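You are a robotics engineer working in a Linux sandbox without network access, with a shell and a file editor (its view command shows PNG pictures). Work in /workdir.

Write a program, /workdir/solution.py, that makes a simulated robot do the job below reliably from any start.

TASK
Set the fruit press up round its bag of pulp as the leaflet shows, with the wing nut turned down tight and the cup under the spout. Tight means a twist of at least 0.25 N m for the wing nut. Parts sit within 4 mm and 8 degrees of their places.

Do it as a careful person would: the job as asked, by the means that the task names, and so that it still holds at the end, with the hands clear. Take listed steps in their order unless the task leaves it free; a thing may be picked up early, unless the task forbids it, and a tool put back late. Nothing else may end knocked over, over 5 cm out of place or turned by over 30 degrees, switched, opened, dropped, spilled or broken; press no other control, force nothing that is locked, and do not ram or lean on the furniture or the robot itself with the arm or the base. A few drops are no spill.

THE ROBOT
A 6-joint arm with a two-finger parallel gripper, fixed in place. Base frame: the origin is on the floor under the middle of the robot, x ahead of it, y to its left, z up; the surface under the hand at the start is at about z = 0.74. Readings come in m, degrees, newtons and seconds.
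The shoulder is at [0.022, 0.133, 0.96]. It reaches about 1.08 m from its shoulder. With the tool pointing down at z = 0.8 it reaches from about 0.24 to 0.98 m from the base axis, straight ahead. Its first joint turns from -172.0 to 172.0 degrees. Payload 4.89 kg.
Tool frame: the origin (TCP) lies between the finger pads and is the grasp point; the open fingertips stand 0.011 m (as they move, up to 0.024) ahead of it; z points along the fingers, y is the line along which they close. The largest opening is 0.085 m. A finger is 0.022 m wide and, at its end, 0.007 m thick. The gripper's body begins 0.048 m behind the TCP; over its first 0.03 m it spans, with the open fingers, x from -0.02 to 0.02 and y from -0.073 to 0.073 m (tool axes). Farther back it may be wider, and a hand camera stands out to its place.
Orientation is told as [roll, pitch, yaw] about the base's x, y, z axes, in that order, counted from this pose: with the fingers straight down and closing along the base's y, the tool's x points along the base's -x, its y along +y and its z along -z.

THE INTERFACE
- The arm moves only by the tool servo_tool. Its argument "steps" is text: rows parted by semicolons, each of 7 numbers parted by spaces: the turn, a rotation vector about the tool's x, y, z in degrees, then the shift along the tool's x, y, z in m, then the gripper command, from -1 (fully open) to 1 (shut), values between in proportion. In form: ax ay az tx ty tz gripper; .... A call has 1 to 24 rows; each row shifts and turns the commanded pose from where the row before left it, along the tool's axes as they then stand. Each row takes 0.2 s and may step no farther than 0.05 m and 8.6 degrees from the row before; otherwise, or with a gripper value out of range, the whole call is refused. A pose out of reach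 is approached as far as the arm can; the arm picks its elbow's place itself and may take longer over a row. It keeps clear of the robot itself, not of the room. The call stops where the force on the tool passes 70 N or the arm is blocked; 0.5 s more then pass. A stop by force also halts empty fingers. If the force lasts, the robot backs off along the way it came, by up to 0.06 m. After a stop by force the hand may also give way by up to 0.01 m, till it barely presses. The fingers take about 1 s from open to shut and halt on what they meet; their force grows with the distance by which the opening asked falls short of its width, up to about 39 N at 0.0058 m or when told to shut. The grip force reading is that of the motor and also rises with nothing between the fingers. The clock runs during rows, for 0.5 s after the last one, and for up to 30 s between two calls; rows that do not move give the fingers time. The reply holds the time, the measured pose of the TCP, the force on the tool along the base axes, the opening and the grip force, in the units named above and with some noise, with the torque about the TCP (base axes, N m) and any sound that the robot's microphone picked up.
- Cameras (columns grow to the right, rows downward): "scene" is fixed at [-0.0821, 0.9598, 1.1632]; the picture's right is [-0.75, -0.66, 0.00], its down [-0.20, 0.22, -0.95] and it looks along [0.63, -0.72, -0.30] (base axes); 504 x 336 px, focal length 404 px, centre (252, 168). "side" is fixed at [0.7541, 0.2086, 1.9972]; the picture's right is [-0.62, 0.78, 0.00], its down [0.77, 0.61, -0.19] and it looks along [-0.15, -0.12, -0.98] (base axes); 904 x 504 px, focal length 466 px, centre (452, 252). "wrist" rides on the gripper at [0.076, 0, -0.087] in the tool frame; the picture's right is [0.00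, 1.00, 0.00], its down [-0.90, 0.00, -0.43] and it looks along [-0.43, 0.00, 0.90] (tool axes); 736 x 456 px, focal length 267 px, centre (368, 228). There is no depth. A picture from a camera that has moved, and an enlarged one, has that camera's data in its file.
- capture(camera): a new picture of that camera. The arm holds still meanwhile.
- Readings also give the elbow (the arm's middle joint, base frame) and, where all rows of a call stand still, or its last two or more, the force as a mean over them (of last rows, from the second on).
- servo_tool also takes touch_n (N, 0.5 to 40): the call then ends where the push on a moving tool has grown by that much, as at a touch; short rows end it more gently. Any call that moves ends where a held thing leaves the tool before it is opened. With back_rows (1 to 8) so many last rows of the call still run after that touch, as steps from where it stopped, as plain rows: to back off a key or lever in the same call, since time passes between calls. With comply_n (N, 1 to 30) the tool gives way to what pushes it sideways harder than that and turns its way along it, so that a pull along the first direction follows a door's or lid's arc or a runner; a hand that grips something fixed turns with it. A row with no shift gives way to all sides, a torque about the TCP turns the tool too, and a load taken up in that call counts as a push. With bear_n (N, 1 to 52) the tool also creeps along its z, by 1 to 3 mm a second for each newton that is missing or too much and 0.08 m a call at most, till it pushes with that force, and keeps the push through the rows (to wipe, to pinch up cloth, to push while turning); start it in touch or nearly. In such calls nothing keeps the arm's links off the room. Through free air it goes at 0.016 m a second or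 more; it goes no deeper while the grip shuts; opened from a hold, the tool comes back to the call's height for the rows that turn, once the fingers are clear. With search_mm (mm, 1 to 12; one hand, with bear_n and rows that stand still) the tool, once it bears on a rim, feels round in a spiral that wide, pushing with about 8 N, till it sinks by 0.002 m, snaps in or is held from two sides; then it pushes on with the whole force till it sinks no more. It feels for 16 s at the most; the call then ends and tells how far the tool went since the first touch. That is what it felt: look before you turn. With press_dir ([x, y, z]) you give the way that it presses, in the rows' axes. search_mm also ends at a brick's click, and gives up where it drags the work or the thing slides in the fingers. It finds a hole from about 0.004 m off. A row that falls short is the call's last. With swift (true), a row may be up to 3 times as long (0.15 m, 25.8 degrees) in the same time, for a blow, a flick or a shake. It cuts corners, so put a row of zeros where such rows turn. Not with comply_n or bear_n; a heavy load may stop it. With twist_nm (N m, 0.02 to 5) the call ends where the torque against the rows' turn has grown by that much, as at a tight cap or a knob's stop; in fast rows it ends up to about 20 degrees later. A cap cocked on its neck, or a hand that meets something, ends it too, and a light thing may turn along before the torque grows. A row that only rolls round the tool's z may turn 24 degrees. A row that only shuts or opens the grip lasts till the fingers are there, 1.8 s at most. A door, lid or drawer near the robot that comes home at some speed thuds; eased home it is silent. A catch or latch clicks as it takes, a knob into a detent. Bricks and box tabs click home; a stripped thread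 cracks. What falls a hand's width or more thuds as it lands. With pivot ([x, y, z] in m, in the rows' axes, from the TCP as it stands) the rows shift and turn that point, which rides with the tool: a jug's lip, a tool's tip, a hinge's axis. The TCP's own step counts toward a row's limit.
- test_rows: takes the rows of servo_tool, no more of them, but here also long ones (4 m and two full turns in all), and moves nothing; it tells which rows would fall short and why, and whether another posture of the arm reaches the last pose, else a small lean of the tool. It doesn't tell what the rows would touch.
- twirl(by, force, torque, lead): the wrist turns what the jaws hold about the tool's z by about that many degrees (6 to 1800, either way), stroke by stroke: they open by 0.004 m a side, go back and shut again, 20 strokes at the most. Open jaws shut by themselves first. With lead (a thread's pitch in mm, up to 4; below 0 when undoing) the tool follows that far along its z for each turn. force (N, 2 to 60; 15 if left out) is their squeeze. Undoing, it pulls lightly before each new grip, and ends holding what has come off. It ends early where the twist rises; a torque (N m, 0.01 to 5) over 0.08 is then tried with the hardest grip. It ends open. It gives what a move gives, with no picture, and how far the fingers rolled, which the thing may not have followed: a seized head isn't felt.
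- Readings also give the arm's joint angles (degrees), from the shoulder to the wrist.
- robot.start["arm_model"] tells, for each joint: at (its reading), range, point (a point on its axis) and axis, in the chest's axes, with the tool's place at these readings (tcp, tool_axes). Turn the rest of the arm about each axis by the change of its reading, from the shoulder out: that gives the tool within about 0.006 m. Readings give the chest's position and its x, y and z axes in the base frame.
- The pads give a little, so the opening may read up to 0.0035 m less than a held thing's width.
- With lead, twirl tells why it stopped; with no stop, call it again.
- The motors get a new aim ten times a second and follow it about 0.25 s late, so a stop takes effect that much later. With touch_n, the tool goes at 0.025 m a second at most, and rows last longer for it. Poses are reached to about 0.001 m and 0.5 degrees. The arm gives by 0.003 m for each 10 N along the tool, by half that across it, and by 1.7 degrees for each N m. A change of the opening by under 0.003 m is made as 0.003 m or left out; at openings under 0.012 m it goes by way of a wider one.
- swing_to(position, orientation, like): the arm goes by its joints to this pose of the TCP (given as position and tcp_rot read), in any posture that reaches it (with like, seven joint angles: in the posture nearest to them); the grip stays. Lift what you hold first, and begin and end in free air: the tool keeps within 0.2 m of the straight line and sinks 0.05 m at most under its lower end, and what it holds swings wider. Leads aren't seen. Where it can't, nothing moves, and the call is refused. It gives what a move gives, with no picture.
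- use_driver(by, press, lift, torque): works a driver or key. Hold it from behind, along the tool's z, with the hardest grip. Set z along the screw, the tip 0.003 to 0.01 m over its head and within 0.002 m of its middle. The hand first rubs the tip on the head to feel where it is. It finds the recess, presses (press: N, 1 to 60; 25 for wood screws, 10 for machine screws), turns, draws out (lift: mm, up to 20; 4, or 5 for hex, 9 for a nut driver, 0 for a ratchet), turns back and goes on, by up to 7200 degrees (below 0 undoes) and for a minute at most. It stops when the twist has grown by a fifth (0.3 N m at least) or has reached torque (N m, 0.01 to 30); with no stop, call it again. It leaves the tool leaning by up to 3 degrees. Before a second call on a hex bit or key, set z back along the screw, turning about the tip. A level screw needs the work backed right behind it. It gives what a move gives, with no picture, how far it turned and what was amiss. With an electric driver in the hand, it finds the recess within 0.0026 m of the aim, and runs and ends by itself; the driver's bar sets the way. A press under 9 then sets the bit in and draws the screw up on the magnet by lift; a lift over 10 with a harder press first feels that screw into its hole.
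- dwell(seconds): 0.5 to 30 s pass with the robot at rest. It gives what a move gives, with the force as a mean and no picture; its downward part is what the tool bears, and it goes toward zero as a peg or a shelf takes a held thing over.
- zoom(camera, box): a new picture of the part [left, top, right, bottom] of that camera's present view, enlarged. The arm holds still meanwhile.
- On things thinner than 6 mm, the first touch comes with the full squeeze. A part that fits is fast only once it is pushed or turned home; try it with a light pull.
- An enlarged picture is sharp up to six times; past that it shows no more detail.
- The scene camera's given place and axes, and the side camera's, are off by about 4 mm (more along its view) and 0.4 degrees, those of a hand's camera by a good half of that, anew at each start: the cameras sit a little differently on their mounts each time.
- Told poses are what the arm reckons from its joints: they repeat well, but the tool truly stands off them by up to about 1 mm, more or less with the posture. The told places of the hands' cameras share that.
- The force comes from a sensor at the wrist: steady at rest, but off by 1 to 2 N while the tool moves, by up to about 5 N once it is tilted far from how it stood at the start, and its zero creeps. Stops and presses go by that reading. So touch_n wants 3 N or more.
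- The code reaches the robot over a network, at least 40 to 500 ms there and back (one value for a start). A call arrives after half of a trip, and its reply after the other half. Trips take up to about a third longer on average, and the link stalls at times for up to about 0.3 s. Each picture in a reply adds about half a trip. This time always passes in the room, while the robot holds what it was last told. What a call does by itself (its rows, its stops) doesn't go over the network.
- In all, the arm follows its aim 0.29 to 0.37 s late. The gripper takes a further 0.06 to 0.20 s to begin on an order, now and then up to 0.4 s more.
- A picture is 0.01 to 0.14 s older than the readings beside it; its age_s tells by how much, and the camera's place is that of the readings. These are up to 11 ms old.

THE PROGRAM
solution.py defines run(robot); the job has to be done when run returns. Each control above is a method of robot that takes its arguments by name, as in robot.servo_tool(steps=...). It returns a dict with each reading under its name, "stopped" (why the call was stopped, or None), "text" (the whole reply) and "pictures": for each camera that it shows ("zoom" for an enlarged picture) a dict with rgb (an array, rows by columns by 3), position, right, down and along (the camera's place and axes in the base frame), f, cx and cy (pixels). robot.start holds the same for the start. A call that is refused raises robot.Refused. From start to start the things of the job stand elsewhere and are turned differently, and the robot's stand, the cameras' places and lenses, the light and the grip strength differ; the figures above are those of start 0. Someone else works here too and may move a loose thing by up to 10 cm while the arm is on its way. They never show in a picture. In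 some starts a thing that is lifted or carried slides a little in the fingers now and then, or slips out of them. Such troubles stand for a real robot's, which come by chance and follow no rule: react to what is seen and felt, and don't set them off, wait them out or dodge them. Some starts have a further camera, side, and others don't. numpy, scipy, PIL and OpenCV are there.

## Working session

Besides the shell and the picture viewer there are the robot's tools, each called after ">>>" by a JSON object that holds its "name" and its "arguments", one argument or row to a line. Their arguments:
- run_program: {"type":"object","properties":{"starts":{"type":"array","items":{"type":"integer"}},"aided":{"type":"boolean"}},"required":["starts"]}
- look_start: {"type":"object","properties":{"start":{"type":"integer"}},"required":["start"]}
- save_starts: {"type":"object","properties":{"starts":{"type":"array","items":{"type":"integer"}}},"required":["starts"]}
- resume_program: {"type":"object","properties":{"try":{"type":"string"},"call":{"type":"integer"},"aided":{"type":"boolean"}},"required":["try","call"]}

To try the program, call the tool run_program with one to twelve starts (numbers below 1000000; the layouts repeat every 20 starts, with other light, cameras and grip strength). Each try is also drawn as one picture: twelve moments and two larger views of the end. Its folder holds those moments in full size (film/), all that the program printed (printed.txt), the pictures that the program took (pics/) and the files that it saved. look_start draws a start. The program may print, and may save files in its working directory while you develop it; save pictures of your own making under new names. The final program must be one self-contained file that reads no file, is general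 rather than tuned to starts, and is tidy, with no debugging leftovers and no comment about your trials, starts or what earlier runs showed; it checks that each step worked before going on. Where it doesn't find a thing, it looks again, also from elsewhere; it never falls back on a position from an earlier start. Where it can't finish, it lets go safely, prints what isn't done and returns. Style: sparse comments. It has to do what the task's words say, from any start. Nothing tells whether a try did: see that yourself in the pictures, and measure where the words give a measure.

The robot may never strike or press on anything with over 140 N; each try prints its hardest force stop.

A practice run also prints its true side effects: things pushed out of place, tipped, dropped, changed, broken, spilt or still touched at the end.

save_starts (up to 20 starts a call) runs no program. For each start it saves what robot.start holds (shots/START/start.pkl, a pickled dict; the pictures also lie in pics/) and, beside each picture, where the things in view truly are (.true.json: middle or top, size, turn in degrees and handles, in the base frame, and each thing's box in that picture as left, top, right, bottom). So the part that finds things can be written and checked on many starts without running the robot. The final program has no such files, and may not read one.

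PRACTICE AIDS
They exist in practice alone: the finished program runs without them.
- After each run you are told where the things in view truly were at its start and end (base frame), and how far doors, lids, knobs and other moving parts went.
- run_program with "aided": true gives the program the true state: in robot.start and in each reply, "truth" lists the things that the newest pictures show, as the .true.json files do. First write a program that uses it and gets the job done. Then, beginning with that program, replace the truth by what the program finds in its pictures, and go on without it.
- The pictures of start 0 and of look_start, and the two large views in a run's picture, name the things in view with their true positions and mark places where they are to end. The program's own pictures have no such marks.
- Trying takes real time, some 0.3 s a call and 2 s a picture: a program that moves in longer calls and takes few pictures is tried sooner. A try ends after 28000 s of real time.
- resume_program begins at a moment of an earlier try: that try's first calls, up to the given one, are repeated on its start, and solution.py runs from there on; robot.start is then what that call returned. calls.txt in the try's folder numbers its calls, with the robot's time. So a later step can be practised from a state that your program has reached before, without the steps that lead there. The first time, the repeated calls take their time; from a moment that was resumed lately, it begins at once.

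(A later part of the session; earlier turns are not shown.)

```bash
cd /workdir; cat src/a_geom.py src/b_models.py src/c_view.py
```

```text
"""Sets the fruit press up as its leaflet shows.

Parts are found by colour and outline in the hand camera's pictures and measured by fitting
the edges of small 3D models: on the table, in the fingers and again in their places.
"""
from collections import Counter
from contextlib import suppress
from functools import cached_property, lru_cache
from itertools import chain

import cv2
import numpy as np
from scipy.linalg import block_diag
from scipy.spatial import cKDTree
from scipy.spatial.transform import Rotation

MM = 0.001
EX, EY, EZ = np.eye(3)
SAME = np.eye(4)


# ---------------------------------------------------------------- poses

def pose(p=(0, 0, 0), rot=None):
    T = np.eye(4)
    T[:3, 3] = p
    if rot is not None:
        T[:3, :3] = rot
    return T


def shift(x=0.0, y=0.0, z=0.0):
    return pose((x, y, z))


def turn(axis, degrees):
    return pose(rot=Rotation.from_rotvec(np.radians(degrees) * np.asarray(axis, float)).as_matrix())


def spot(x, y, z, yaw=0.0):
    return shift(x, y, z) @ turn(EZ, yaw)


def twist(v):
    return pose(v[:3], Rotation.from_rotvec(v[3:]).as_matrix())


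def untwist(T):
    return np.r_[T[:3, 3], Rotation.from_matrix(T[:3, :3]).as_rotvec()]


def inv(T):
    return pose(-T[:3, :3].T @ T[:3, 3], T[:3, :3].T)


def apply(T, points):
    return np.asarray(points, float) @ T[:3, :3].T + T[:3, 3]


def norm(v):
    return np.linalg.norm(v, axis=-1)


def unit(v):
    return v / np.maximum(norm(v), 1e-12)[..., None]


def wrap(degrees, period=360.0):
    return (degrees + period / 2) % period - period / 2


def ramp(x, low, high):
    return np.clip((x - low) / (high - low), 0, 1)


def bearing(v):
    return np.degrees(np.arctan2(v[1], v[0]))


def angle(a, b):
    return np.degrees(np.arccos(np.clip(unit(a) @ unit(b), -1, 1)))


def gap(A, B):
    """Distance (m) and angle (degrees) between two poses."""
    d = untwist(inv(A) @ B)
    return norm(d[:3]), np.degrees(norm(d[3:]))


# ---------------------------------------------------------------- meshes (sizes in mm)

def loft(rings, closed=False):
    """Skin over a row of convex polygons with equally many corners."""
    rings = np.asarray(rings, float)
    n, m = rings.shape[:2]
    faces = []
    for i in range(n if closed else n - 1):
        for j in range(m):
            a, b = i * m + j, i * m + (j + 1) % m
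            c, d = (i + 1) % n * m + (j + 1) % m, (i + 1) % n * m + j
            faces += [(a, b, c), (a, c, d)]
    if not closed:
        last = (n - 1) * m
        for j in range(1, m - 1):
            faces += [(0, j + 1, j), (last, last + j, last + j + 1)]
    points, faces = rings.reshape(-1, 3) * MM, np.array(faces)
    if np.linalg.det(points[faces]).sum() < 0:
        faces = faces[:, ::-1]
    return points, faces


def box(x0, x1, y0, y1, z0, z1):
    return loft([[(x0, y0, z), (x1, y0, z), (x1, y1, z), (x0, y1, z)] for z in (z0, z1)])


def ring(profile, n=32, span=None):
    """A (radius, height) outline swept round z, wholly or over a span of degrees."""
    turns = np.radians(np.linspace(*span, n + 1) if span else np.arange(n) * 360 / n)
    return loft([[(r * np.cos(t), r * np.sin(t), z) for r, z in profile] for t in turns], not span)


def tube(r0, r1, z0, z1, n=32, span=None):
    return ring([(r0, z0), (r1, z0), (r1, z1), (r0, z1)], n, span)


def rod(profile, n=16):
    turns = np.arange(n) * 2 * np.pi / n
    return loft([[(r * np.cos(t), r * np.sin(t), z) for t in turns] for r, z in profile])


def put(solid, T):
    return apply(T, solid[0]), solid[1]


class Mesh:
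    def __init__(self, *solids):
        """Each solid is (material, (points, faces))."""
        starts = np.cumsum([0] + [len(s[0]) for _, s in solids])
        self.points = np.vstack([s[0] for _, s in solids])
        self.faces = np.vstack([s[1] + k for (_, s), k in zip(solids, starts)])
        self.material = np.concatenate([[m] * len(s[1]) for m, s in solids])
        a, b, c = self.points[self.faces].transpose(1, 0, 2)
        self.normals = unit(np.cross(b - a, c - a))
        sides = np.sort(self.faces[:, [[0, 1], [1, 2], [2, 0]]].reshape(-1, 2), axis=1)
        order = np.lexsort(sides.T)
        self.edges = sides[order[::2]]
        self.edge_faces = order.reshape(-1, 2) // 3
        n0, n1 = self.normals[self.edge_faces].transpose(1, 0, 2)
        self.sharp = (n0 * n1).sum(1) < 0.75
        self.middle = (self.points.min(0) + self.points.max(0)) / 2
        self.radius = norm(self.points - self.middle).max()

    def scatter(self, spacing):
        """Points spread evenly over the surface, and the faces they lie on."""
        corners = self.points[self.faces]
        areas = norm(np.cross(corners[:, 1] - corners[:, 0], corners[:, 2] - corners[:, 0])) / 2
        rng = np.random.default_rng(0)
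        faces = rng.choice(len(areas), int(6 * areas.sum() / spacing ** 2), p=areas / areas.sum())
        points = np.einsum("nk,nkj->nj", rng.dirichlet((1, 1, 1), len(faces)), corners[faces])
        keep = np.sort(np.unique(np.floor(points / spacing), axis=0, return_index=True)[1])
        return points[keep], faces[keep]


def hidden(eye, points, bodies):
    """Which points the bodies, each (mesh, pose), hide from the eye."""
    rays = points - eye
    limit = (1 + 0.0004 / norm(rays))[:, None]
    out = np.zeros(len(points), bool)
    for mesh, T in bodies:
        middle = apply(T, mesh.middle) - eye
        near = np.flatnonzero(~out & (norm(np.cross(unit(rays), middle)) < mesh.radius))
        if len(near):
            corners = (apply(T, mesh.points) - eye)[mesh.faces]
            parts = np.linalg.inv(corners[np.linalg.det(corners) < -1e-13]).astype(np.float32)
            a, b, c = (rays[near].astype(np.float32) @ parts[:, :, k].T for k in range(3))
            out[near] = ((a >= 0) & (b >= 0) & (c >= 0) & (a + b + c > limit[near])).any(1)
    return out


# ---------------------------------------------------------------- the hand

OPENING = 0.0853


def linkage(width):
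    """Joints of one finger as (y, z) in the tool frame, in mm."""
    y = 37 - (OPENING - width) / MM / 2
    z = np.sqrt(57.5 ** 2 - y ** 2)
    q = np.arctan2(37, 44) - np.arctan2(y, z)
    knuckle = np.array([13.2 + y, z - 77.1])
    crank = np.array([30.6 + 31.7 * np.cos(q - 0.119), 31.7 * np.sin(q - 0.119) - 83.1])
    return knuckle, crank


def lead(width):
    """How far the fingertips stand ahead of the TCP."""
    return (linkage(width)[0][1] + 44.3) * MM


def hand_boxes(width):
    """The hand as boxes (pose, half sizes) in the tool frame; the two pads come first."""
    knuckle, crank = linkage(width)
    face, tip = width / MM / 2, lead(width) / MM

    def bar(a, b, half_x, half_y, side=1, ends=0.0):
        a, b = np.array(a, float) * (side, 1), np.array(b, float) * (side, 1)
        T = shift(0, *(a + b) / 2 * MM) @ turn(EX, -bearing((b - a)[::-1]))
        return T, np.array([half_x, half_y, norm(b - a) / 2 + ends]) * MM

    links = [((face + 3.5, tip - 38), (face + 3.5, tip), 11, 3.5, 0),
             ((face + 9.5, tip - 42), (face + 8.5, tip - 6), 7, 3.5, 0),
             (knuckle, knuckle + (18, -6.5), 14, 6.5, 5),
             ((13.2, -77.1), knuckle, 19.5, 6, 5),
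             (crank, knuckle + (18, -6.5), 14, 6.5, 6),
             ((30.6, -83.1), crank, 14, 8, 7)]
    boxes = [bar(a, b, hx, hy, side, ends) for a, b, hx, hy, ends in links for side in (1, -1)]
    boxes += [bar((0, -100), (0, -63), 18, 39), bar((0, -240), (0, -98), 38, 40)]
    boxes += [(shift(-0.044, 0, -0.101), np.array([12, 18, 21]) * MM),
              (shift(0.081, 0, -0.098) @ turn(EY, -25.5), np.array([14, 14, 14]) * MM),
              (shift(0.052, 0, -0.112), np.array([18, 10, 13]) * MM)]
    return boxes


def hand_mesh(width):
    sizes = [(T, half / MM + 0.7) for T, half in hand_boxes(width)[:13]]
    return Mesh(*[("black", put(box(-x, x, -y, y, -z, z), T)) for T, (x, y, z) in sizes])


# ---------------------------------------------------------------- the things

def press_mesh():
    """Origin on the table under the spindle, x toward the spout."""
    solids = [("brown", box(-103.6, 191.8, -107.7, 107.7, 0, 9.6)),
              ("red", rod([(96, 61), (96, 66.7)], 48)),
              ("red", tube(92.1, 96, 66.7, 79, 48, (7, 353))),
              ("red", box(95, 141.8, -11.9, 11.9, 60.8, 65)),
              ("red", put(tube(28.2, 32.8, 9.6, 16, 12, (90, 270)), shift(0.15))),
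              ("pulp", rod([(60.2, 66.7), (60.2, 114), (58.7, 117.5), (55, 119)], 24)),
              ("steel", rod([(7.4, 119), (7.4, 229.3), (5.5, 233.7)]))]
    for side in (1, -1):
        solids.append(("red", box(95, 141.8, side * 9.2, side * 11.9, 65, 75.2)))
        solids += [("steel", put(rod([(4.9, 9.6), (4.9, 10.6)], 10), shift(x, side * 0.0963)))
                   for x in (-0.0922, 0.1804)]
    return Mesh(*solids)


def leaflet_mesh():
    lean = shift(z=0.006) @ turn(EY, -30)
    drawings = [("print", put(box(0, 0.6, y - 26, y + 26, z - 22, z + 22), lean))
                for y in (-150, -50, 50, 150) for z in (38, 122, 214)]
    return Mesh(("paper", put(box(-2, 0, -210, 210, 0, 300), lean)), *drawings)


def basket_mesh():
    """Origin on the basket's axis, x through the middle slat."""
    slats = [("slat", put(box(65.1, 72.9, -8.4, 8.4, 0, 87.8), turn(EZ, 19.75 * k))) for k in range(-4, 5)]
    hoops = [("black", tube(72.9, 75.2, z, z + 11.3, 18, (-87.5, 87.5))) for z in (14.4, 64.4)]
    eye = ring([(3.6, 60.3), (7.5, 60.3), (7.5, 76), (5.1, 76), (3.6, 74)], 14)
    return Mesh(*slats, *hoops, *[("black", put(eye, shift(0.011, y))) for y in (0.0836, -0.0836)])


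def pin_mesh():
    """Origin under the middle of the bridge, x through the prongs."""
    prong = rod([(1.2, -18.8), (2.3, -16.2), (2.3, 0)], 8)
    return Mesh(("steel", box(-11.2, 11.2, -3, 3, 5, 26.7)), ("steel", box(-14.8, 14.8, -2.5, 2.5, 0, 5)),
                *[("steel", put(prong, shift(x))) for x in (0.011, -0.011)])


def nut_mesh():
    wing = rod([(6.3, 13), (4.9, 48.7), (8.5, 52.4), (9.4, 56.2), (8.5, 60), (4.2, 63.7)], 10)
    return Mesh(("red", tube(8.4, 16, 0, 26, 24)),
                *[("red", put(wing, shift(z=0.016) @ turn(EY, a))) for a in (90, -90)])


def cup_mesh():
    return Mesh(("white", ring([(0.1, 0), (26.1, 0), (27.3, 41), (26.4, 41), (25.2, 2.2), (0.1, 2.2)], 28)),
                ("blue", tube(26.4, 28.4, 41, 42.7, 28)))


def plate_mesh():
    return Mesh(("pale", tube(9.5, 61.8, 0, 10, 20, (-90, 90))), ("pale", box(23.5, 38.5, -41.9, 41.9, 10, 25.8)))


def block_mesh():
    return Mesh(("brown", box(-46, 46, -10, 10, 0, 20)))


def block_roll(degrees):
    return shift(z=0.01) @ turn(EX, degrees) @ shift(z=-0.01)


def disc_mesh():
    return Mesh(("black", ring([(8.8, 0), (33, 0), (33, 6), (17, 6), (17, 18), (8.8, 18)])))


def washer_mesh():
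    return Mesh(("brass", ring([(8.8, 0), (19, 0), (19, 9), (9.9, 9), (8.8, 8)], 28)))


def holder_mesh():
    return Mesh(("pale", box(-42, 42, -25, 25, 0, 25)))


# ---------------------------------------------------------------- pictures and edge fitting

MATERIALS = ["red", "brown", "slat", "pale", "brass", "pulp", "black", "blue", "white", "steel", "paper", "print"]


def camera_of(picture):
    axes = np.column_stack([picture[k] for k in ("right", "down", "along")])
    return pose(picture["position"], Rotation.from_matrix(axes).as_matrix())


class View:
    """A picture of the hand camera; `lens` is its place on the tool and `grey` the table's colour."""

    def __init__(self, picture, tool, width, lens, grey):
        self.tool, self.camera = tool, tool @ lens
        self.f = picture["f"]
        self.centre = np.array([picture["cx"], picture["cy"]]) - 0.5
        self.smooth = cv2.GaussianBlur(np.asarray(picture["rgb"], np.float32)[..., :3], (0, 0), 0.8)
        self.size = np.array(self.smooth.shape[1::-1])
        self.hand = [(hand_mesh(width), tool)]
        self.grey = grey

    @property
    def eye(self):
        return self.camera[:3, 3]

    @cached_property
    def materials(self):
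        """For each material, how much each pixel looks like it."""
        logs = np.log(self.smooth + 6) - np.float32(self.grey)
        light, a, b = logs[..., 1], logs[..., 0] - logs[..., 1], logs[..., 1] - logs[..., 2]
        strength, hue = np.hypot(a, b), np.degrees(np.arctan2(b, a))

        def band(low, high, least):
            return ramp(hue, low - 6, low) * ramp(hue, high + 6, high) * ramp(strength, least / 2, least)

        plain = ramp(strength, 0.2, 0.1)
        blue = cv2.blur(np.clip(b, -0.03, 0.02), (41, 41)) - b
        glint = cv2.morphologyEx(light, cv2.MORPH_GRADIENT, np.ones((3, 3)))
        return np.stack([band(-12, 16, 0.4), band(32, 50, 0.3), band(40, 60, 0.3), band(49, 70, 0.3),
                         band(65, 85, 0.45), band(54, 82, 0.18), plain * ramp(light, -0.35, -0.6),
                         ramp(blue, 0.012, 0.04), plain * ramp(light, -1.0, -0.7), ramp(glint, 0.08, 0.25),
                         plain * ramp(light, -0.7, -0.4), ramp(strength, 0.08, 0.16)])

    @cached_property
    def ridges(self):
        """For six directions, how strongly an edge runs that way at each pixel."""
        gx, gy = (cv2.Sobel(np.log(self.smooth + 20), cv2.CV_32F, *order) / 8 for order in ((1, 0), (0, 1)))
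        double = ((gy - 1j * gx) ** 2).sum(2)
        strength = ramp(np.sqrt(np.abs(double)), 0.02, 0.07)
        return np.float32([strength * np.maximum(np.cos(np.angle(double) - k * np.pi / 3), 0) ** 2 for k in range(6)])

    def project(self, points):
        q = apply(inv(self.camera), points)
        return self.f * q[..., :2] / np.maximum(q[..., 2:], 1e-3) + self.centre

    def scale(self, point):
        """Pixels to the metre at a point."""
        return self.f / max((point - self.eye) @ self.camera[:3, 2], 0.02)

    def inside(self, pixels, margin=0):
        return np.all((pixels >= margin) & (pixels <= self.size - 1 - margin), -1)

    def sees(self, points, bodies):
        seen = self.inside(self.project(points), 3)
        seen[seen] = ~hidden(self.eye, points[seen], [*bodies, *self.hand])
        return seen

    def sample(self, layers, which, points):
        u, v = np.moveaxis(np.clip(np.rint(self.project(points)), 0, self.size - 1).astype(int), -1, 0)
        return layers[which, v, u]

    def covered(self, bodies):
        """Mask of the pixels that the bodies or the hand take up, and of the picture's border."""
        mask = np.pad(np.zeros(self.size[::-1] - 2, np.uint8), 1, constant_values=1)
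        for mesh, T in [*bodies, *self.hand]:
            points = apply(T, mesh.points)
            ahead = (apply(inv(self.camera), points)[:, 2] > 0.005)[mesh.faces].all(1)
            front = np.linalg.det((points - self.eye)[mesh.faces]) < 0
            for corners in np.clip(self.project(points), -5000, 5000)[mesh.faces[ahead & front]]:
                cv2.fillConvexPoly(mask, np.rint(corners).astype(np.int32), 1)
        return cv2.dilate(mask, np.ones((3, 3))) > 0

    def outline(self, mesh, T, others=(), count=500):
        """Points along the visible edges of a mesh, and the edges' directions, in its own frame."""
        eye = apply(inv(T), self.eye)
        ends = mesh.points[mesh.edges]
        facing = np.einsum("efk,ek->ef", mesh.normals[mesh.edge_faces], unit(eye - ends[:, 0]))
        rim = (facing[:, 0] > 0) != (facing[:, 1] > 0)
        keep = rim | (mesh.sharp & (facing.min(1) > 0.12))
        ends, rim = ends[keep], rim[keep]
        pixels = self.project(apply(T, ends))
        lengths = np.clip(norm(pixels[:, 1] - pixels[:, 0]), 1e-6, 2000)
        total = np.cumsum(lengths)
        stride = max(3.0, total[-1] / (2 * count))
        marks = np.arange(stride / 2, total[-1], stride)
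        which = np.searchsorted(total, marks)
        along = ends[which, 1] - ends[which, 0]
        points = ends[which, 1] - along * ((total[which] - marks) / lengths[which])[:, None]
        seen = self.sees(apply(T, points), [(mesh, T), *others])
        return points[seen], unit(along[seen]), rim[which][seen]

    def find_edges(self, pixels, normals, reach):
        """Offset and strength of the likeliest picture edge across each point."""
        steps = np.arange(-np.ceil(reach) - 3, np.ceil(reach) + 4)
        profile = 0
        for side in (-2, 0, 2):
            at = (pixels + side * normals[:, ::-1] * [1, -1])[:, None] + steps[:, None] * normals[:, None]
            profile = profile + cv2.remap(self.smooth, at.astype(np.float32), None, cv2.INTER_LINEAR,
                                          borderMode=cv2.BORDER_REPLICATE) / 3
        slope = (profile[:, 2:] - profile[:, :-2]) / (profile.mean((1, 2), keepdims=True) + 20)
        grey = slope.mean(2, keepdims=True)
        strength = np.sqrt(grey[..., 0] ** 2 + 3 * ((slope - grey) ** 2).sum(2))
        before, here, after = strength[:, :-2], strength[:, 1:-1], strength[:, 2:]
        steps = steps[2:-2]
        merit = here / (here + 0.12) * np.exp(-1.5 * (steps / reach) ** 2)
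        best = np.argmax(merit * ((here >= before) & (here > after)), 1)
        b, h, a = (s[np.arange(len(best)), best] for s in (before, here, after))
        peak = (h >= b) & (h > a)
        return steps[best] + np.clip(0.5 * (a - b) / np.maximum(2 * h - a - b, 1e-6), -0.5, 0.5), h * peak

    def match(self, T, points, along, reach):
        """Edge equations for small twists of the body and the camera, with their misses, trust and reach."""
        world = apply(T, points)
        pixels = self.project(world)
        normals = unit(self.project(world + 1e-4 * along @ T[:3, :3].T) - pixels)[:, ::-1] * [1, -1]
        q = apply(inv(self.camera), world)
        per_metre = self.f / q[:, 2]
        span = np.clip(reach * np.median(per_metre), 2.5, 60)
        offset, strength = self.find_edges(pixels, normals, span)
        slope = np.c_[normals, -(normals * q[:, :2]).sum(1) / q[:, 2]]
        own = slope @ self.camera[:3, :3].T @ T[:3, :3]
        return (np.c_[own, np.cross(points, own), -slope, -np.cross(q, slope)],
                offset / per_metre, ramp(strength, 0.02, 0.1), span / per_metre)


def slack(frame, millimetres, degrees):
    """Stiffness of a guess that may be off by so much along and about the axes of `frame`."""
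    R, p = frame[:3, :3], frame[:3, 3]
    spread = np.block([[R, np.cross(p, R.T).T], [np.zeros((3, 3)), R]])
    spread = spread * np.r_[np.multiply(millimetres, MM), np.radians(degrees)]
    return np.linalg.inv(spread @ spread.T)


def settle(equations, stiffness, drift):
    """Robust least squares step; `drift` is how far the guess has been left already."""
    J, miss, trust, span = (np.concatenate(part) for part in zip(*equations))
    J, step = J[:, :len(drift)], np.zeros(len(drift))
    share = trust * min(1, 150 / len(miss)) / (0.3 * span + 0.0003) ** 2
    for _ in range(6):
        weighted = J.T * (share / (1 + ((miss - J @ step) / (0.3 * span)) ** 2) ** 2)
        step = np.linalg.solve(weighted @ J + stiffness, weighted @ miss - stiffness @ drift)
    return step


def fit(views, mesh, guess, stiffness, others, reach):
    """Moves a model onto the pictures' edges; also gives the share of its outline that they bear out."""
    T = guess
    for span in np.geomspace(reach, 0.001, 3 + int(2 * np.log2(reach / 0.001))):
        outlines = [(view, *view.outline(mesh, T, others, 250)) for view in views]
        outlines = [o for o in outlines if o[3].sum() >= 8]
        if not outlines:
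            return guess, 0.0
        equations = [view.match(T, points, along, span) for view, points, along, _ in outlines]
        T = T @ twist(settle(equations, stiffness, untwist(inv(guess) @ T)))
    return T, borne_out(outlines, T)


def borne_out(outlines, T):
    checks = [view.match(T, points[rim], along[rim], 0.0015)[1:] for view, points, along, rim in outlines]
    miss, trust, span = (np.concatenate(part) for part in zip(*checks))
    return float(np.mean(ramp(trust, 0, 0.5) * ramp(np.abs(miss) / span, 0.6, 0.3)))


def calibrate(views, mesh, guess, lens):
    """Fits a thing and the camera's place on the tool to views at several turns of the wrist: (support, pose, lens)."""
    T, error = guess, SAME
    stiffness = block_diag(slack(SAME, (20, 20, 0.4), (0.1, 0.1, 10)), slack(SAME, (3, 3, 5), (0.3, 0.3, 0.3)))
    for span in (0.012, 0.008, 0.006, 0.005, 0.004, 0.003, 0.002, 0.0015, 0.001, 0.001):
        for view in views:
            view.camera = view.tool @ lens @ error
        outlines = [(view, *view.outline(mesh, T)) for view in views]
        outlines = [o for o in outlines if o[3].sum() >= 8]
        if len(outlines) < len(views):
            return 0.0, guess, lens
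        equations = [view.match(T, points, along, span) for view, points, along, _ in outlines]
        step = settle(equations, stiffness / len(views), np.r_[untwist(inv(guess) @ T), untwist(error)])
        T, error = T @ twist(step[:6]), error @ twist(step[6:])
    return borne_out(outlines, T), T, lens @ error
```

```bash
cd /workdir; cat src/d_kinds.py src/e_arm.py
```

```text
# ---------------------------------------------------------------- finding things

class Kind:
    """A sort of thing. `rests` are the ways it can lie, each (turn, period of its yaw), upright first;
    from `tips` it falls upright when let go; `twins` are the turns that leave it looking the same."""

    def __init__(self, name, mesh, colours, rests, twins=(SAME,), tips=(), grain=0.005, spacing=0.003, doubts=()):
        self.name, self.mesh, self.twins, self.grain = name, mesh, twins, grain
        self.doubts = [*doubts, *(shift(*(grain * way)) for way in (EY, -EY, EX, -EX))]
        self.sure = 0.97 if doubts else 0.8
        self.cloud = np.vstack([mesh.points, mesh.scatter(spacing)[0]])
        points, faces = mesh.scatter(0.001 + mesh.radius / 40)
        keep = np.concatenate([np.flatnonzero(mesh.material[faces] == m)[:500 // len(colours)] for m in colours])
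        keep = np.random.default_rng(0).permutation(keep)
        self.skin, self.normals = points[keep], mesh.normals[faces[keep]]
        self.paint = np.array([MATERIALS.index(m) for m in mesh.material[faces[keep]]])
        self.main = MATERIALS.index(colours[0])
        self.rests = [(self.laid(T), period) for T, period in rests]
        self.tips = [self.laid(T) for T in tips]

    def laid(self, T):
        points = apply(T, self.mesh.points)
        low, high = points.min(0), points.max(0)
        return shift(*-(low + high)[:2] / 2, -low[2]) @ T

    def nearest_rest(self, T):
        """The rest that is most like the pose T, as (tilt between them, its number, twin of T)."""
        options = [(angle((T @ twin)[2, :3], rest[2, :3]), k, T @ twin)
                   for k, (rest, _) in enumerate(self.rests) for twin in self.twins]
        return min(options, key=lambda o: o[0])

    def lays(self, below=None):
        """Ways to put the thing down, the best first; of its rests only those before that number."""
        return [self.rests[0][0], *self.tips, *(T for T, _ in self.rests[1:below])]

    def template(self, rest):
        """Surface points that show from above, and pairs of points just outside the outline."""
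        points, normals = apply(rest, self.skin), self.normals @ rest[:3, :3].T
        shown = (normals[:, 2] > -0.3) & ~hidden(EZ, points + 0.004 * normals, [(self.mesh, rest)])
        shown = np.flatnonzero(shown)[:120]
        body = apply(rest, self.mesh.points)
        turns = np.radians(np.arange(0, 360, 15))
        ways = np.c_[np.cos(turns), np.sin(turns), 0 * turns]
        sides = (body @ ways.T).max(0) + 1.3 * self.grain
        border = ways / (ways @ ways.T / sides).max(1)[:, None]
        pairs = np.stack([border, border + body[:, 2].max() * EZ])
        return points[shown], normals[shown], self.paint[shown], pairs

    def colour(self, views, T, others):
        """How well the pictures' colours agree with the thing at T; less where little of it shows."""
        points = apply(T, self.skin)
        agreed, total, shown = 0.0, 1e-6, 0.0
        for view in views:
            facing = np.maximum(((self.normals @ T[:3, :3].T) * unit(view.eye - points)).sum(1), 0)
            weights = facing * view.sees(points, [(self.mesh, T), *others])
            agreed += weights @ view.sample(view.materials, self.paint, points)
            total += weights.sum()
            shown = max(shown, weights.sum() / (facing.sum() + 1e-6))
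        share = agreed / total
        return float((ramp(share, -0.3, 0.3) if self is PIN else share) * min(1, shown / 0.3))

    def weigh(self, views, guess, others, reach, sway=0):
        T, edges = fit(views, self.mesh, guess, lying(self, guess, sway=sway), others, reach)
        return edges * self.colour(views, T, others), T

    def judge(self, views, guess, others, reach=0.007, sway=0):
        """The best fit near a guess as (merit, pose); with `sway` its tilt and height are free too."""
        middle = pose(self.mesh.middle)
        tilts = [middle @ turn(axis, a) @ inv(middle) for axis in (EX, EY, EZ) for a in (sway, -sway) if sway]
        best = (0.0, guess)
        for nudge in [SAME, *tilts, *self.doubts]:
            best = max(best, self.weigh(views, best[1] @ nudge, others, reach, sway), key=merit_of)
            if not 0.2 < best[0] < self.sure + 0.01 * sway:
                break
        return best


def merit_of(found):
    return found[0]


def lying(kind, T, millimetres=15, degrees=15, sway=0):
    """Stiffness for a thing that lies on something."""
    level = inv(T) @ pose(apply(T, kind.mesh.middle))
    return slack(level, (millimetres, millimetres, 0.01 + sway / 2), (0.01 + sway, 0.01 + sway, degrees))


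def grid(frame, xs, ys, step):
    x, y = np.meshgrid(np.arange(xs[0], xs[1] + step / 2, step), np.arange(ys[0], ys[1] + step / 2, step))
    return apply(frame, np.c_[x.ravel(), y.ravel(), 0 * x.ravel()])


def peaks(scores, yaws, places, kind, rest, count):
    """The best of the scores by yaw and place, as (score, pose)."""
    found = []
    while len(found) < count and scores.size and scores.max() > 0.2:
        i, k = np.unravel_index(scores.argmax(), scores.shape)
        found.append((scores[i, k], spot(*places[k], yaws[i]) @ rest[0]))
        scores[np.ix_(np.abs(wrap(yaws - yaws[i], rest[1])) < 25, norm(places - places[k]) < 4 * kind.grain)] = 0
    return found


def search(view, kind, places, others, count):
    """Poses among `places` where an upright thing best fits the picture's colours, as (score, pose)."""
    T, period = kind.rests[0]
    points, normals, paint, pairs = kind.template(T)
    scale, covered = view.scale(places.mean(0)), view.covered(others)
    layers = np.zeros_like(view.materials)
    for m in set(paint):
        layers[m] = cv2.GaussianBlur(view.materials[m] * ~covered, (0, 0), 0.25 * kind.grain * scale + 0.3)
    inner = np.where(covered, np.float32(0.3), layers)
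    away = cv2.distanceTransform((layers[kind.main] < 0.3).astype(np.uint8), cv2.DIST_L2, 3) / scale
    middles = places + points[:, 2].mean() * EZ
    near = view.sample(away[None], 0, middles) < norm(points[:, :2]).min() + 2 * kind.grain + 0.2 * points[:, 2].max()
    places = places[near & view.inside(view.project(middles))]
    yaws = np.arange(0, period, 10.0)
    scores = np.zeros((len(yaws), len(places)))
    for score, yaw in zip(scores, yaws):
        R = turn(EZ, yaw)
        rough = view.sample(inner, paint[:20], places[:, None] + apply(R, points[:20])).mean(1)
        best = np.argsort(-rough)[:500]
        at = places[best, None]
        weights = np.maximum(unit(view.eye - at[:, 0]) @ apply(R, normals).T, 0)
        score[best] = (weights * view.sample(inner, paint, at + apply(R, points))).sum(1)
        score[best] /= np.maximum(weights.sum(1), 0.15 * len(points))
        score[best] -= 0.7 * view.sample(layers, kind.main, at[:, None] + apply(R, pairs)).min(1).mean(1)
    return peaks(scores, yaws, places, kind, kind.rests[0], count)


def detect(views, kind, places, others, count):
    """Up to `count` upright things of a kind that aren't among the others, as (merit, pose), the best first."""
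    guesses = sorted((g for view in views for g in search(view, kind, places, others, count + 2)), key=merit_of, reverse=True)

    def apart(T, found):
        return all(norm(apply(T, kind.mesh.middle) - apply(U, kind.mesh.middle)) > 0.015 for _, U in found)

    judged, found = [], []
    for _, guess in guesses[:4 * count + 4]:
        sure = [j for j in judged if j[0] > 0.7]
        if len(sure) < count and apart(guess, sure):
            judged.append(kind.judge(views, guess, others, 1.4 * kind.grain + 0.001))
    for merit, T in sorted(judged, key=merit_of, reverse=True):
        rivals = [(kind.mesh, U) for _, U in found]
        if apart(T, found) and len(found) < count and not overlaps(kind, T, [U for _, U in found]):
            found.append((merit if not rivals else kind.judge(views, T, others + rivals, 0.002)[0], T))
    return found


def overlaps(kind, T, poses):
    tree = cKDTree(apply(T, kind.cloud))
    return any(np.mean(tree.query(apply(U, kind.cloud[::5]))[0] < 0.003) > 0.25 for U in poses)


def clues(view, kind, others, scale):
    """The colours and edges of a picture, blurred to a kind's grain, with those of known things faded."""
    known = np.zeros(view.size[::-1], np.uint8)
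    for body in others:
        u, v = np.rint(view.project(apply(body[1], view.outline(*body, count=3000)[0]))).astype(int).T
        known[v, u] = 1
    fresh = (cv2.dilate(known, np.ones((7, 7))) == 0) & ~view.covered([])
    fade = np.where(view.covered(others), np.float32(0.6), np.float32(1))
    blur, spread = 0.25 * kind.grain * scale + 0.3, np.ones([int(0.7 * kind.grain * scale) // 2 * 2 + 1] * 2)
    layers = [*(view.materials * fade), *(cv2.dilate(r * fresh * np.sqrt(fade), spread) for r in view.ridges)]
    return np.stack([cv2.GaussianBlur(layer, (0, 0), blur) for layer in layers])


def rummage(view, kind, places, others):
    """Poses among `places` where a thing lying any way up best fits colours and edges, as (score, pose)."""
    places = places[view.inside(view.project(places))]
    if not len(places):
        return []
    centre = places[norm(view.project(places) - view.size * (0.5, 0.4)).argmin()]
    layers, found = clues(view, kind, others, view.scale(centre)), []
    for rest in kind.rests:
        skin, normals, paint, _ = kind.template(rest[0])
        skin, paint = skin[normals[:, 2] > 0.2][:40], paint[normals[:, 2] > 0.2][:40]
        yaws = np.arange(0, rest[1], 10.0)
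        scores = np.zeros((len(yaws), len(places)))
        for score, yaw in zip(scores, yaws):
            T = spot(*centre, yaw) @ rest[0]
            edge, along, _ = view.outline(kind.mesh, T, count=100)
            if len(edge) < 12:
                continue
            pick = np.random.default_rng(0).permutation(len(edge))[:80]
            edge, ahead = apply(T, edge[pick]), apply(T, edge[pick] + MM * along[pick])
            ways = len(MATERIALS) + np.rint(bearing((view.project(ahead) - view.project(edge)).T) / 30).astype(int) % 6
            best = np.arange(len(places))
            for n, keep in ((8, 3000), (25, 300), (80, 0)):
                at = places[best, None]
                colours = view.sample(layers, paint[:n // 2], at + apply(turn(EZ, yaw), skin[:n // 2])).mean(1)
                fits = view.sample(layers, ways[:n], at + edge[:n] - centre).mean(1) * (0.3 + 0.7 * colours) ** 0.5
                score[best], best = fits * (keep == 0), best[np.argsort(-fits)[:keep]]
        found += peaks(scores, yaws, places, kind, rest, 3)
    return found


def track(view, kind, T, pads, others):
    """Where a held thing is, which may have slid down or turned between the pads, as (merit, pose)."""
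    sag = unit(-pads[2, :3] * (1, 0, 1))
    frame = pads @ turn(EY, np.degrees(np.arctan2(sag[0], sag[2])))
    play = 0.3 if kind is PIN else 1
    best = (0.0, T)
    for turned, down, aside in SLIDES:
        doubt = (0.002 * abs(turned) + 10 * abs(aside)) / play + 3 * abs(down) + 0.02 * (best[0] > 0)
        if best[0] < 0.92 - doubt:
            guess = frame @ shift(aside, 0, down) @ turn(EY, turned) @ inv(frame) @ T
            stiffness = slack(inv(guess) @ frame, (1.2 * play, 0.6, 2), (1, 4 * play, 1.5))
            U, support = fit([view], kind.mesh, guess, stiffness, others, 0.003)
            paint = 1 if kind is PIN else kind.colour([view], U, others) ** 0.3
            best = max(best, (support * paint - doubt, U), key=merit_of)
    return best


def pitched(*degrees, period=360):
    return [(turn(EY, a), period) for a in degrees]


SLIDES = [(a, z * MM, x * MM) for a in (0, 7, -7, 14, -14, 22, -22)
          for z, x in ((0, 0), (2, 0), (4.5, 0), (7, 0), (10, 0), (-3, 0), (3, 3), (3, -3))]
UP, ROUND, HALF = [(SAME, 360)], [(SAME, 10)], [(SAME, 180)]
SPUN = [turn(EZ, a) for a in range(0, 360, 15)]
ENDS = [SAME, turn(EZ, 180)]
TIPS = (25, 45, 55, 62, 68)

PRESS = Kind("press", press_mesh(), ["red", "pulp", "brown"], UP, grain=0.012, spacing=0.004)
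LEAFLET = Kind("leaflet", leaflet_mesh(), ["print", "paper"], UP, grain=0.012, spacing=0.012)
HOLDER = Kind("pin holder", holder_mesh(), ["pale"], HALF, ENDS)
CUP = Kind("cup", cup_mesh(), ["blue"], ROUND + pitched(87) + pitched(180, period=10), SPUN, grain=0.002)
BASKET = Kind("basket half", basket_mesh(), ["slat"], pitched(0, 90, -90, 180),
              doubts=[turn(EZ, a) for a in (20, -20, 10, -10)])
PIN = Kind("locking pin", pin_mesh(), ["steel"], HALF + [(turn(EX, 90), 360)], ENDS, grain=0.003, spacing=0.0015)
PLATE = Kind("half moon plate", plate_mesh(), ["pale"], pitched(0, -90, 180, 146, -146),
             tips=[turn(EX, side * a) for a in (*TIPS, 74) for side in (1, -1)])
BLOCK = Kind("press block", block_mesh(), ["brown"], HALF + pitched(90, period=90),
             [T @ block_roll(a) for T in ENDS for a in (0, 90, 180, 270)])
DISC = Kind("pressure disc", disc_mesh(), ["black"], pitched(0, 180, period=10) + pitched(143), SPUN,
            tips=[turn(EY, a) for a in TIPS])
WASHER = Kind("thrust washer", washer_mesh(), ["brass"], ROUND + pitched(90), SPUN, grain=0.003)
NUT = Kind("wing nut", nut_mesh(), ["red"], HALF + [(turn(EX, 90), 360)] + pitched(180, period=180), ENDS,
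           tips=[turn(EX, 15), turn(EX, 30), *(turn(EY, a) for a in TIPS)], grain=0.004)
# ---------------------------------------------------------------- the arm

DOWN = pose(rot=np.diag([-1.0, 1.0, -1.0]))


class Trouble(Exception):
    """A step didn't work out; the caller may try again."""


def jaw_command(width):
    return float(np.clip(1 - 2 * width / OPENING, -1, 1))


def upright(p, yaw, pitch=0.0):
    """Tool pose with the fingers down and the camera looking toward `yaw`."""
    return spot(*p, yaw) @ turn(EY, pitch) @ DOWN


def raised(T, dz):
    return shift(z=dz) @ T


def levelled(poses):
    """The poses with their tilt changing evenly from the first to the last."""
    ups = np.linspace(poses[0][2, :3], poses[-1][2, :3], len(poses))
    return [T @ turn(unit(np.cross(up, T[2, :3])), angle(up, T[2, :3])) for T, up in zip(poses, ups)]


def heading(T):
    return bearing(T[:3, 1]) - 90


def line(A, B, step):
    """Poses from A (left out) to B, no farther apart than a row may go."""
    way = untwist(inv(A) @ B)
    n = int(np.ceil(max(norm(way[:3]) / step, np.degrees(norm(way[3:])) / 7.5, 1)))
    return [A @ twist(way * k / n) for k in range(1, n + 1)]


def through(poses, step):
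    return [T for A, B in zip(poses, poses[1:]) for T in line(A, B, step)]


def rows(poses, command):
    steps = [untwist(inv(a) @ b) for a, b in zip(poses, poses[1:])]
    return "; ".join(" ".join(f"{v:.6f}" for v in (*np.degrees(s[3:]), *s[:3], command)) for s in steps)


class Arm:
    def __init__(self, robot):
        self.robot = robot
        model = robot.start["arm_model"]
        self.used = [i for i, a in enumerate(model["axis"]) if norm(np.array(a)) > 0.5]
        chest = pose(robot.start["chest position"], np.transpose(robot.start["chest axes"]))
        self.pivots = apply(chest, model["point"])[self.used]
        self.axes = unit(np.array(model["axis"])[self.used] @ chest[:3, :3].T)
        self.shoulder = self.pivots[0]
        self.home = np.array(model["at"])[self.used]
        self.limits = np.array(model["range"])[self.used] + np.outer([5, 5, 12, 5, 5, 3], [1, -1])
        self.home_tool = chest @ pose(model["tcp"], np.transpose(model["tool_axes"]))
        self.skew = np.cross(np.eye(3)[None], self.axes[:, None])
        self.command = -1.0
        self.read(robot.start)

    def read(self, reply):
        rot = Rotation.from_euler("xyz", reply["tcp_rot"], degrees=True).as_matrix()
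        self.tool = pose(reply["position"], rot) @ DOWN
        self.width = reply["width"]
        self.force = np.array(reply["force"])
        self.moment = np.array(reply["moment"])
        self.joints = np.array(reply["joint angles"])[self.used]
        self.stopped = reply["stopped"]

    def forward(self, joints):
        q = np.radians(joints - self.home)[:, None, None]
        turns = np.eye(3) + np.sin(q) * self.skew + (1 - np.cos(q)) * self.skew @ self.skew
        rot, p = np.eye(3), np.zeros(3)
        pivots, axes = [], []
        for R, pivot, axis in zip(turns, self.pivots, self.axes):
            pivots.append(rot @ pivot + p)
            axes.append(rot @ axis)
            rot, p = rot @ R, p + rot @ (pivot - R @ pivot)
        return pose(p, rot) @ self.home_tool, np.array(pivots), np.array(axes)

    def solve(self, goal, seed=None):
        """Joint angles for a tool pose, or None out of reach. Without a seed the wrist picks its turn."""
        q = self.home.copy() if seed is None else seed.copy()
        if seed is None:
            q[0] += wrap(bearing(goal[:3, 3]) - bearing(self.home_tool[:3, 3]))
            q[5] += q[0] - self.home[0] - heading(goal) + heading(self.home_tool)
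        for _ in range(25):
            T, pivots, axes = self.forward(q)
            error = np.r_[goal[:3, 3] - T[:3, 3], 0.15 * np.cross(T[:3, :3].T, goal[:3, :3].T).sum(0)]
            if norm(error) < 3e-4:
                q[5] = wrap(q[5]) if seed is None else q[5]
                return q if np.all((q >= self.limits[:, 0]) & (q <= self.limits[:, 1])) else None
            J = np.vstack([np.cross(axes, T[:3, 3] - pivots).T, 0.3 * axes.T])
            step = np.degrees(np.linalg.solve(J.T @ J + 1e-5 * np.eye(6), J.T @ error))
            q += step * min(1, 25 / np.abs(step).max())
            q[2] = max(q[2], 3.0)
        return None

    def links(self, joints):
        """The forearm and the wrist as (end, end, radius)."""
        _, pivots, axes = self.forward(joints)
        elbow, first, second, third = pivots[2:]
        side = unit(second - first)
        corner = third + axes[5] * ((second - third) @ axes[5])
        return [(elbow + side * ((first - elbow) @ side), first, 0.05),
                (first - 0.03 * side, second, 0.048),
                (second - 0.03 * unit(corner - second), corner, 0.048),
                (corner - 0.03 * axes[5], corner + 0.05 * axes[5], 0.048)]

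    def swing(self, A, B):
        """Poses from A to B as the joints would go, the wrist unwinding as needed; none if out of reach."""
        a, b = self.solve(A, self.joints), self.solve(B)
        if a is None or b is None:
            return []
        count = 2 + int(norm((b - a) / (1, 1.4, 2, 3, 3, 3.5)))
        return [self.forward(q)[0] for q in np.linspace(a, b, count)]

    def follow(self, poses, **options):
        """Runs through the poses; True if nothing stopped the arm."""
        for k in range(0, len(poses), 24):
            chunk = [self.tool if k == 0 else poses[k - 1], *poses[k:k + 24]]
            self.read(self.robot.servo_tool(steps=rows(chunk, self.command), **options))
            if self.stopped:
                return False
        return True

    def allows(self, poses):
        """Whether the robot itself finds the way free."""
        marks = np.unique(np.linspace(0, len(poses) - 1, 24).astype(int))
        reply = self.robot.test_rows(steps=rows([self.tool] + [poses[k] for k in marks], self.command))
        return "row" not in str(reply.get("would fall short"))

    def jaws(self, width):
        self.command = jaw_command(width)
        self.follow([self.tool])
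```

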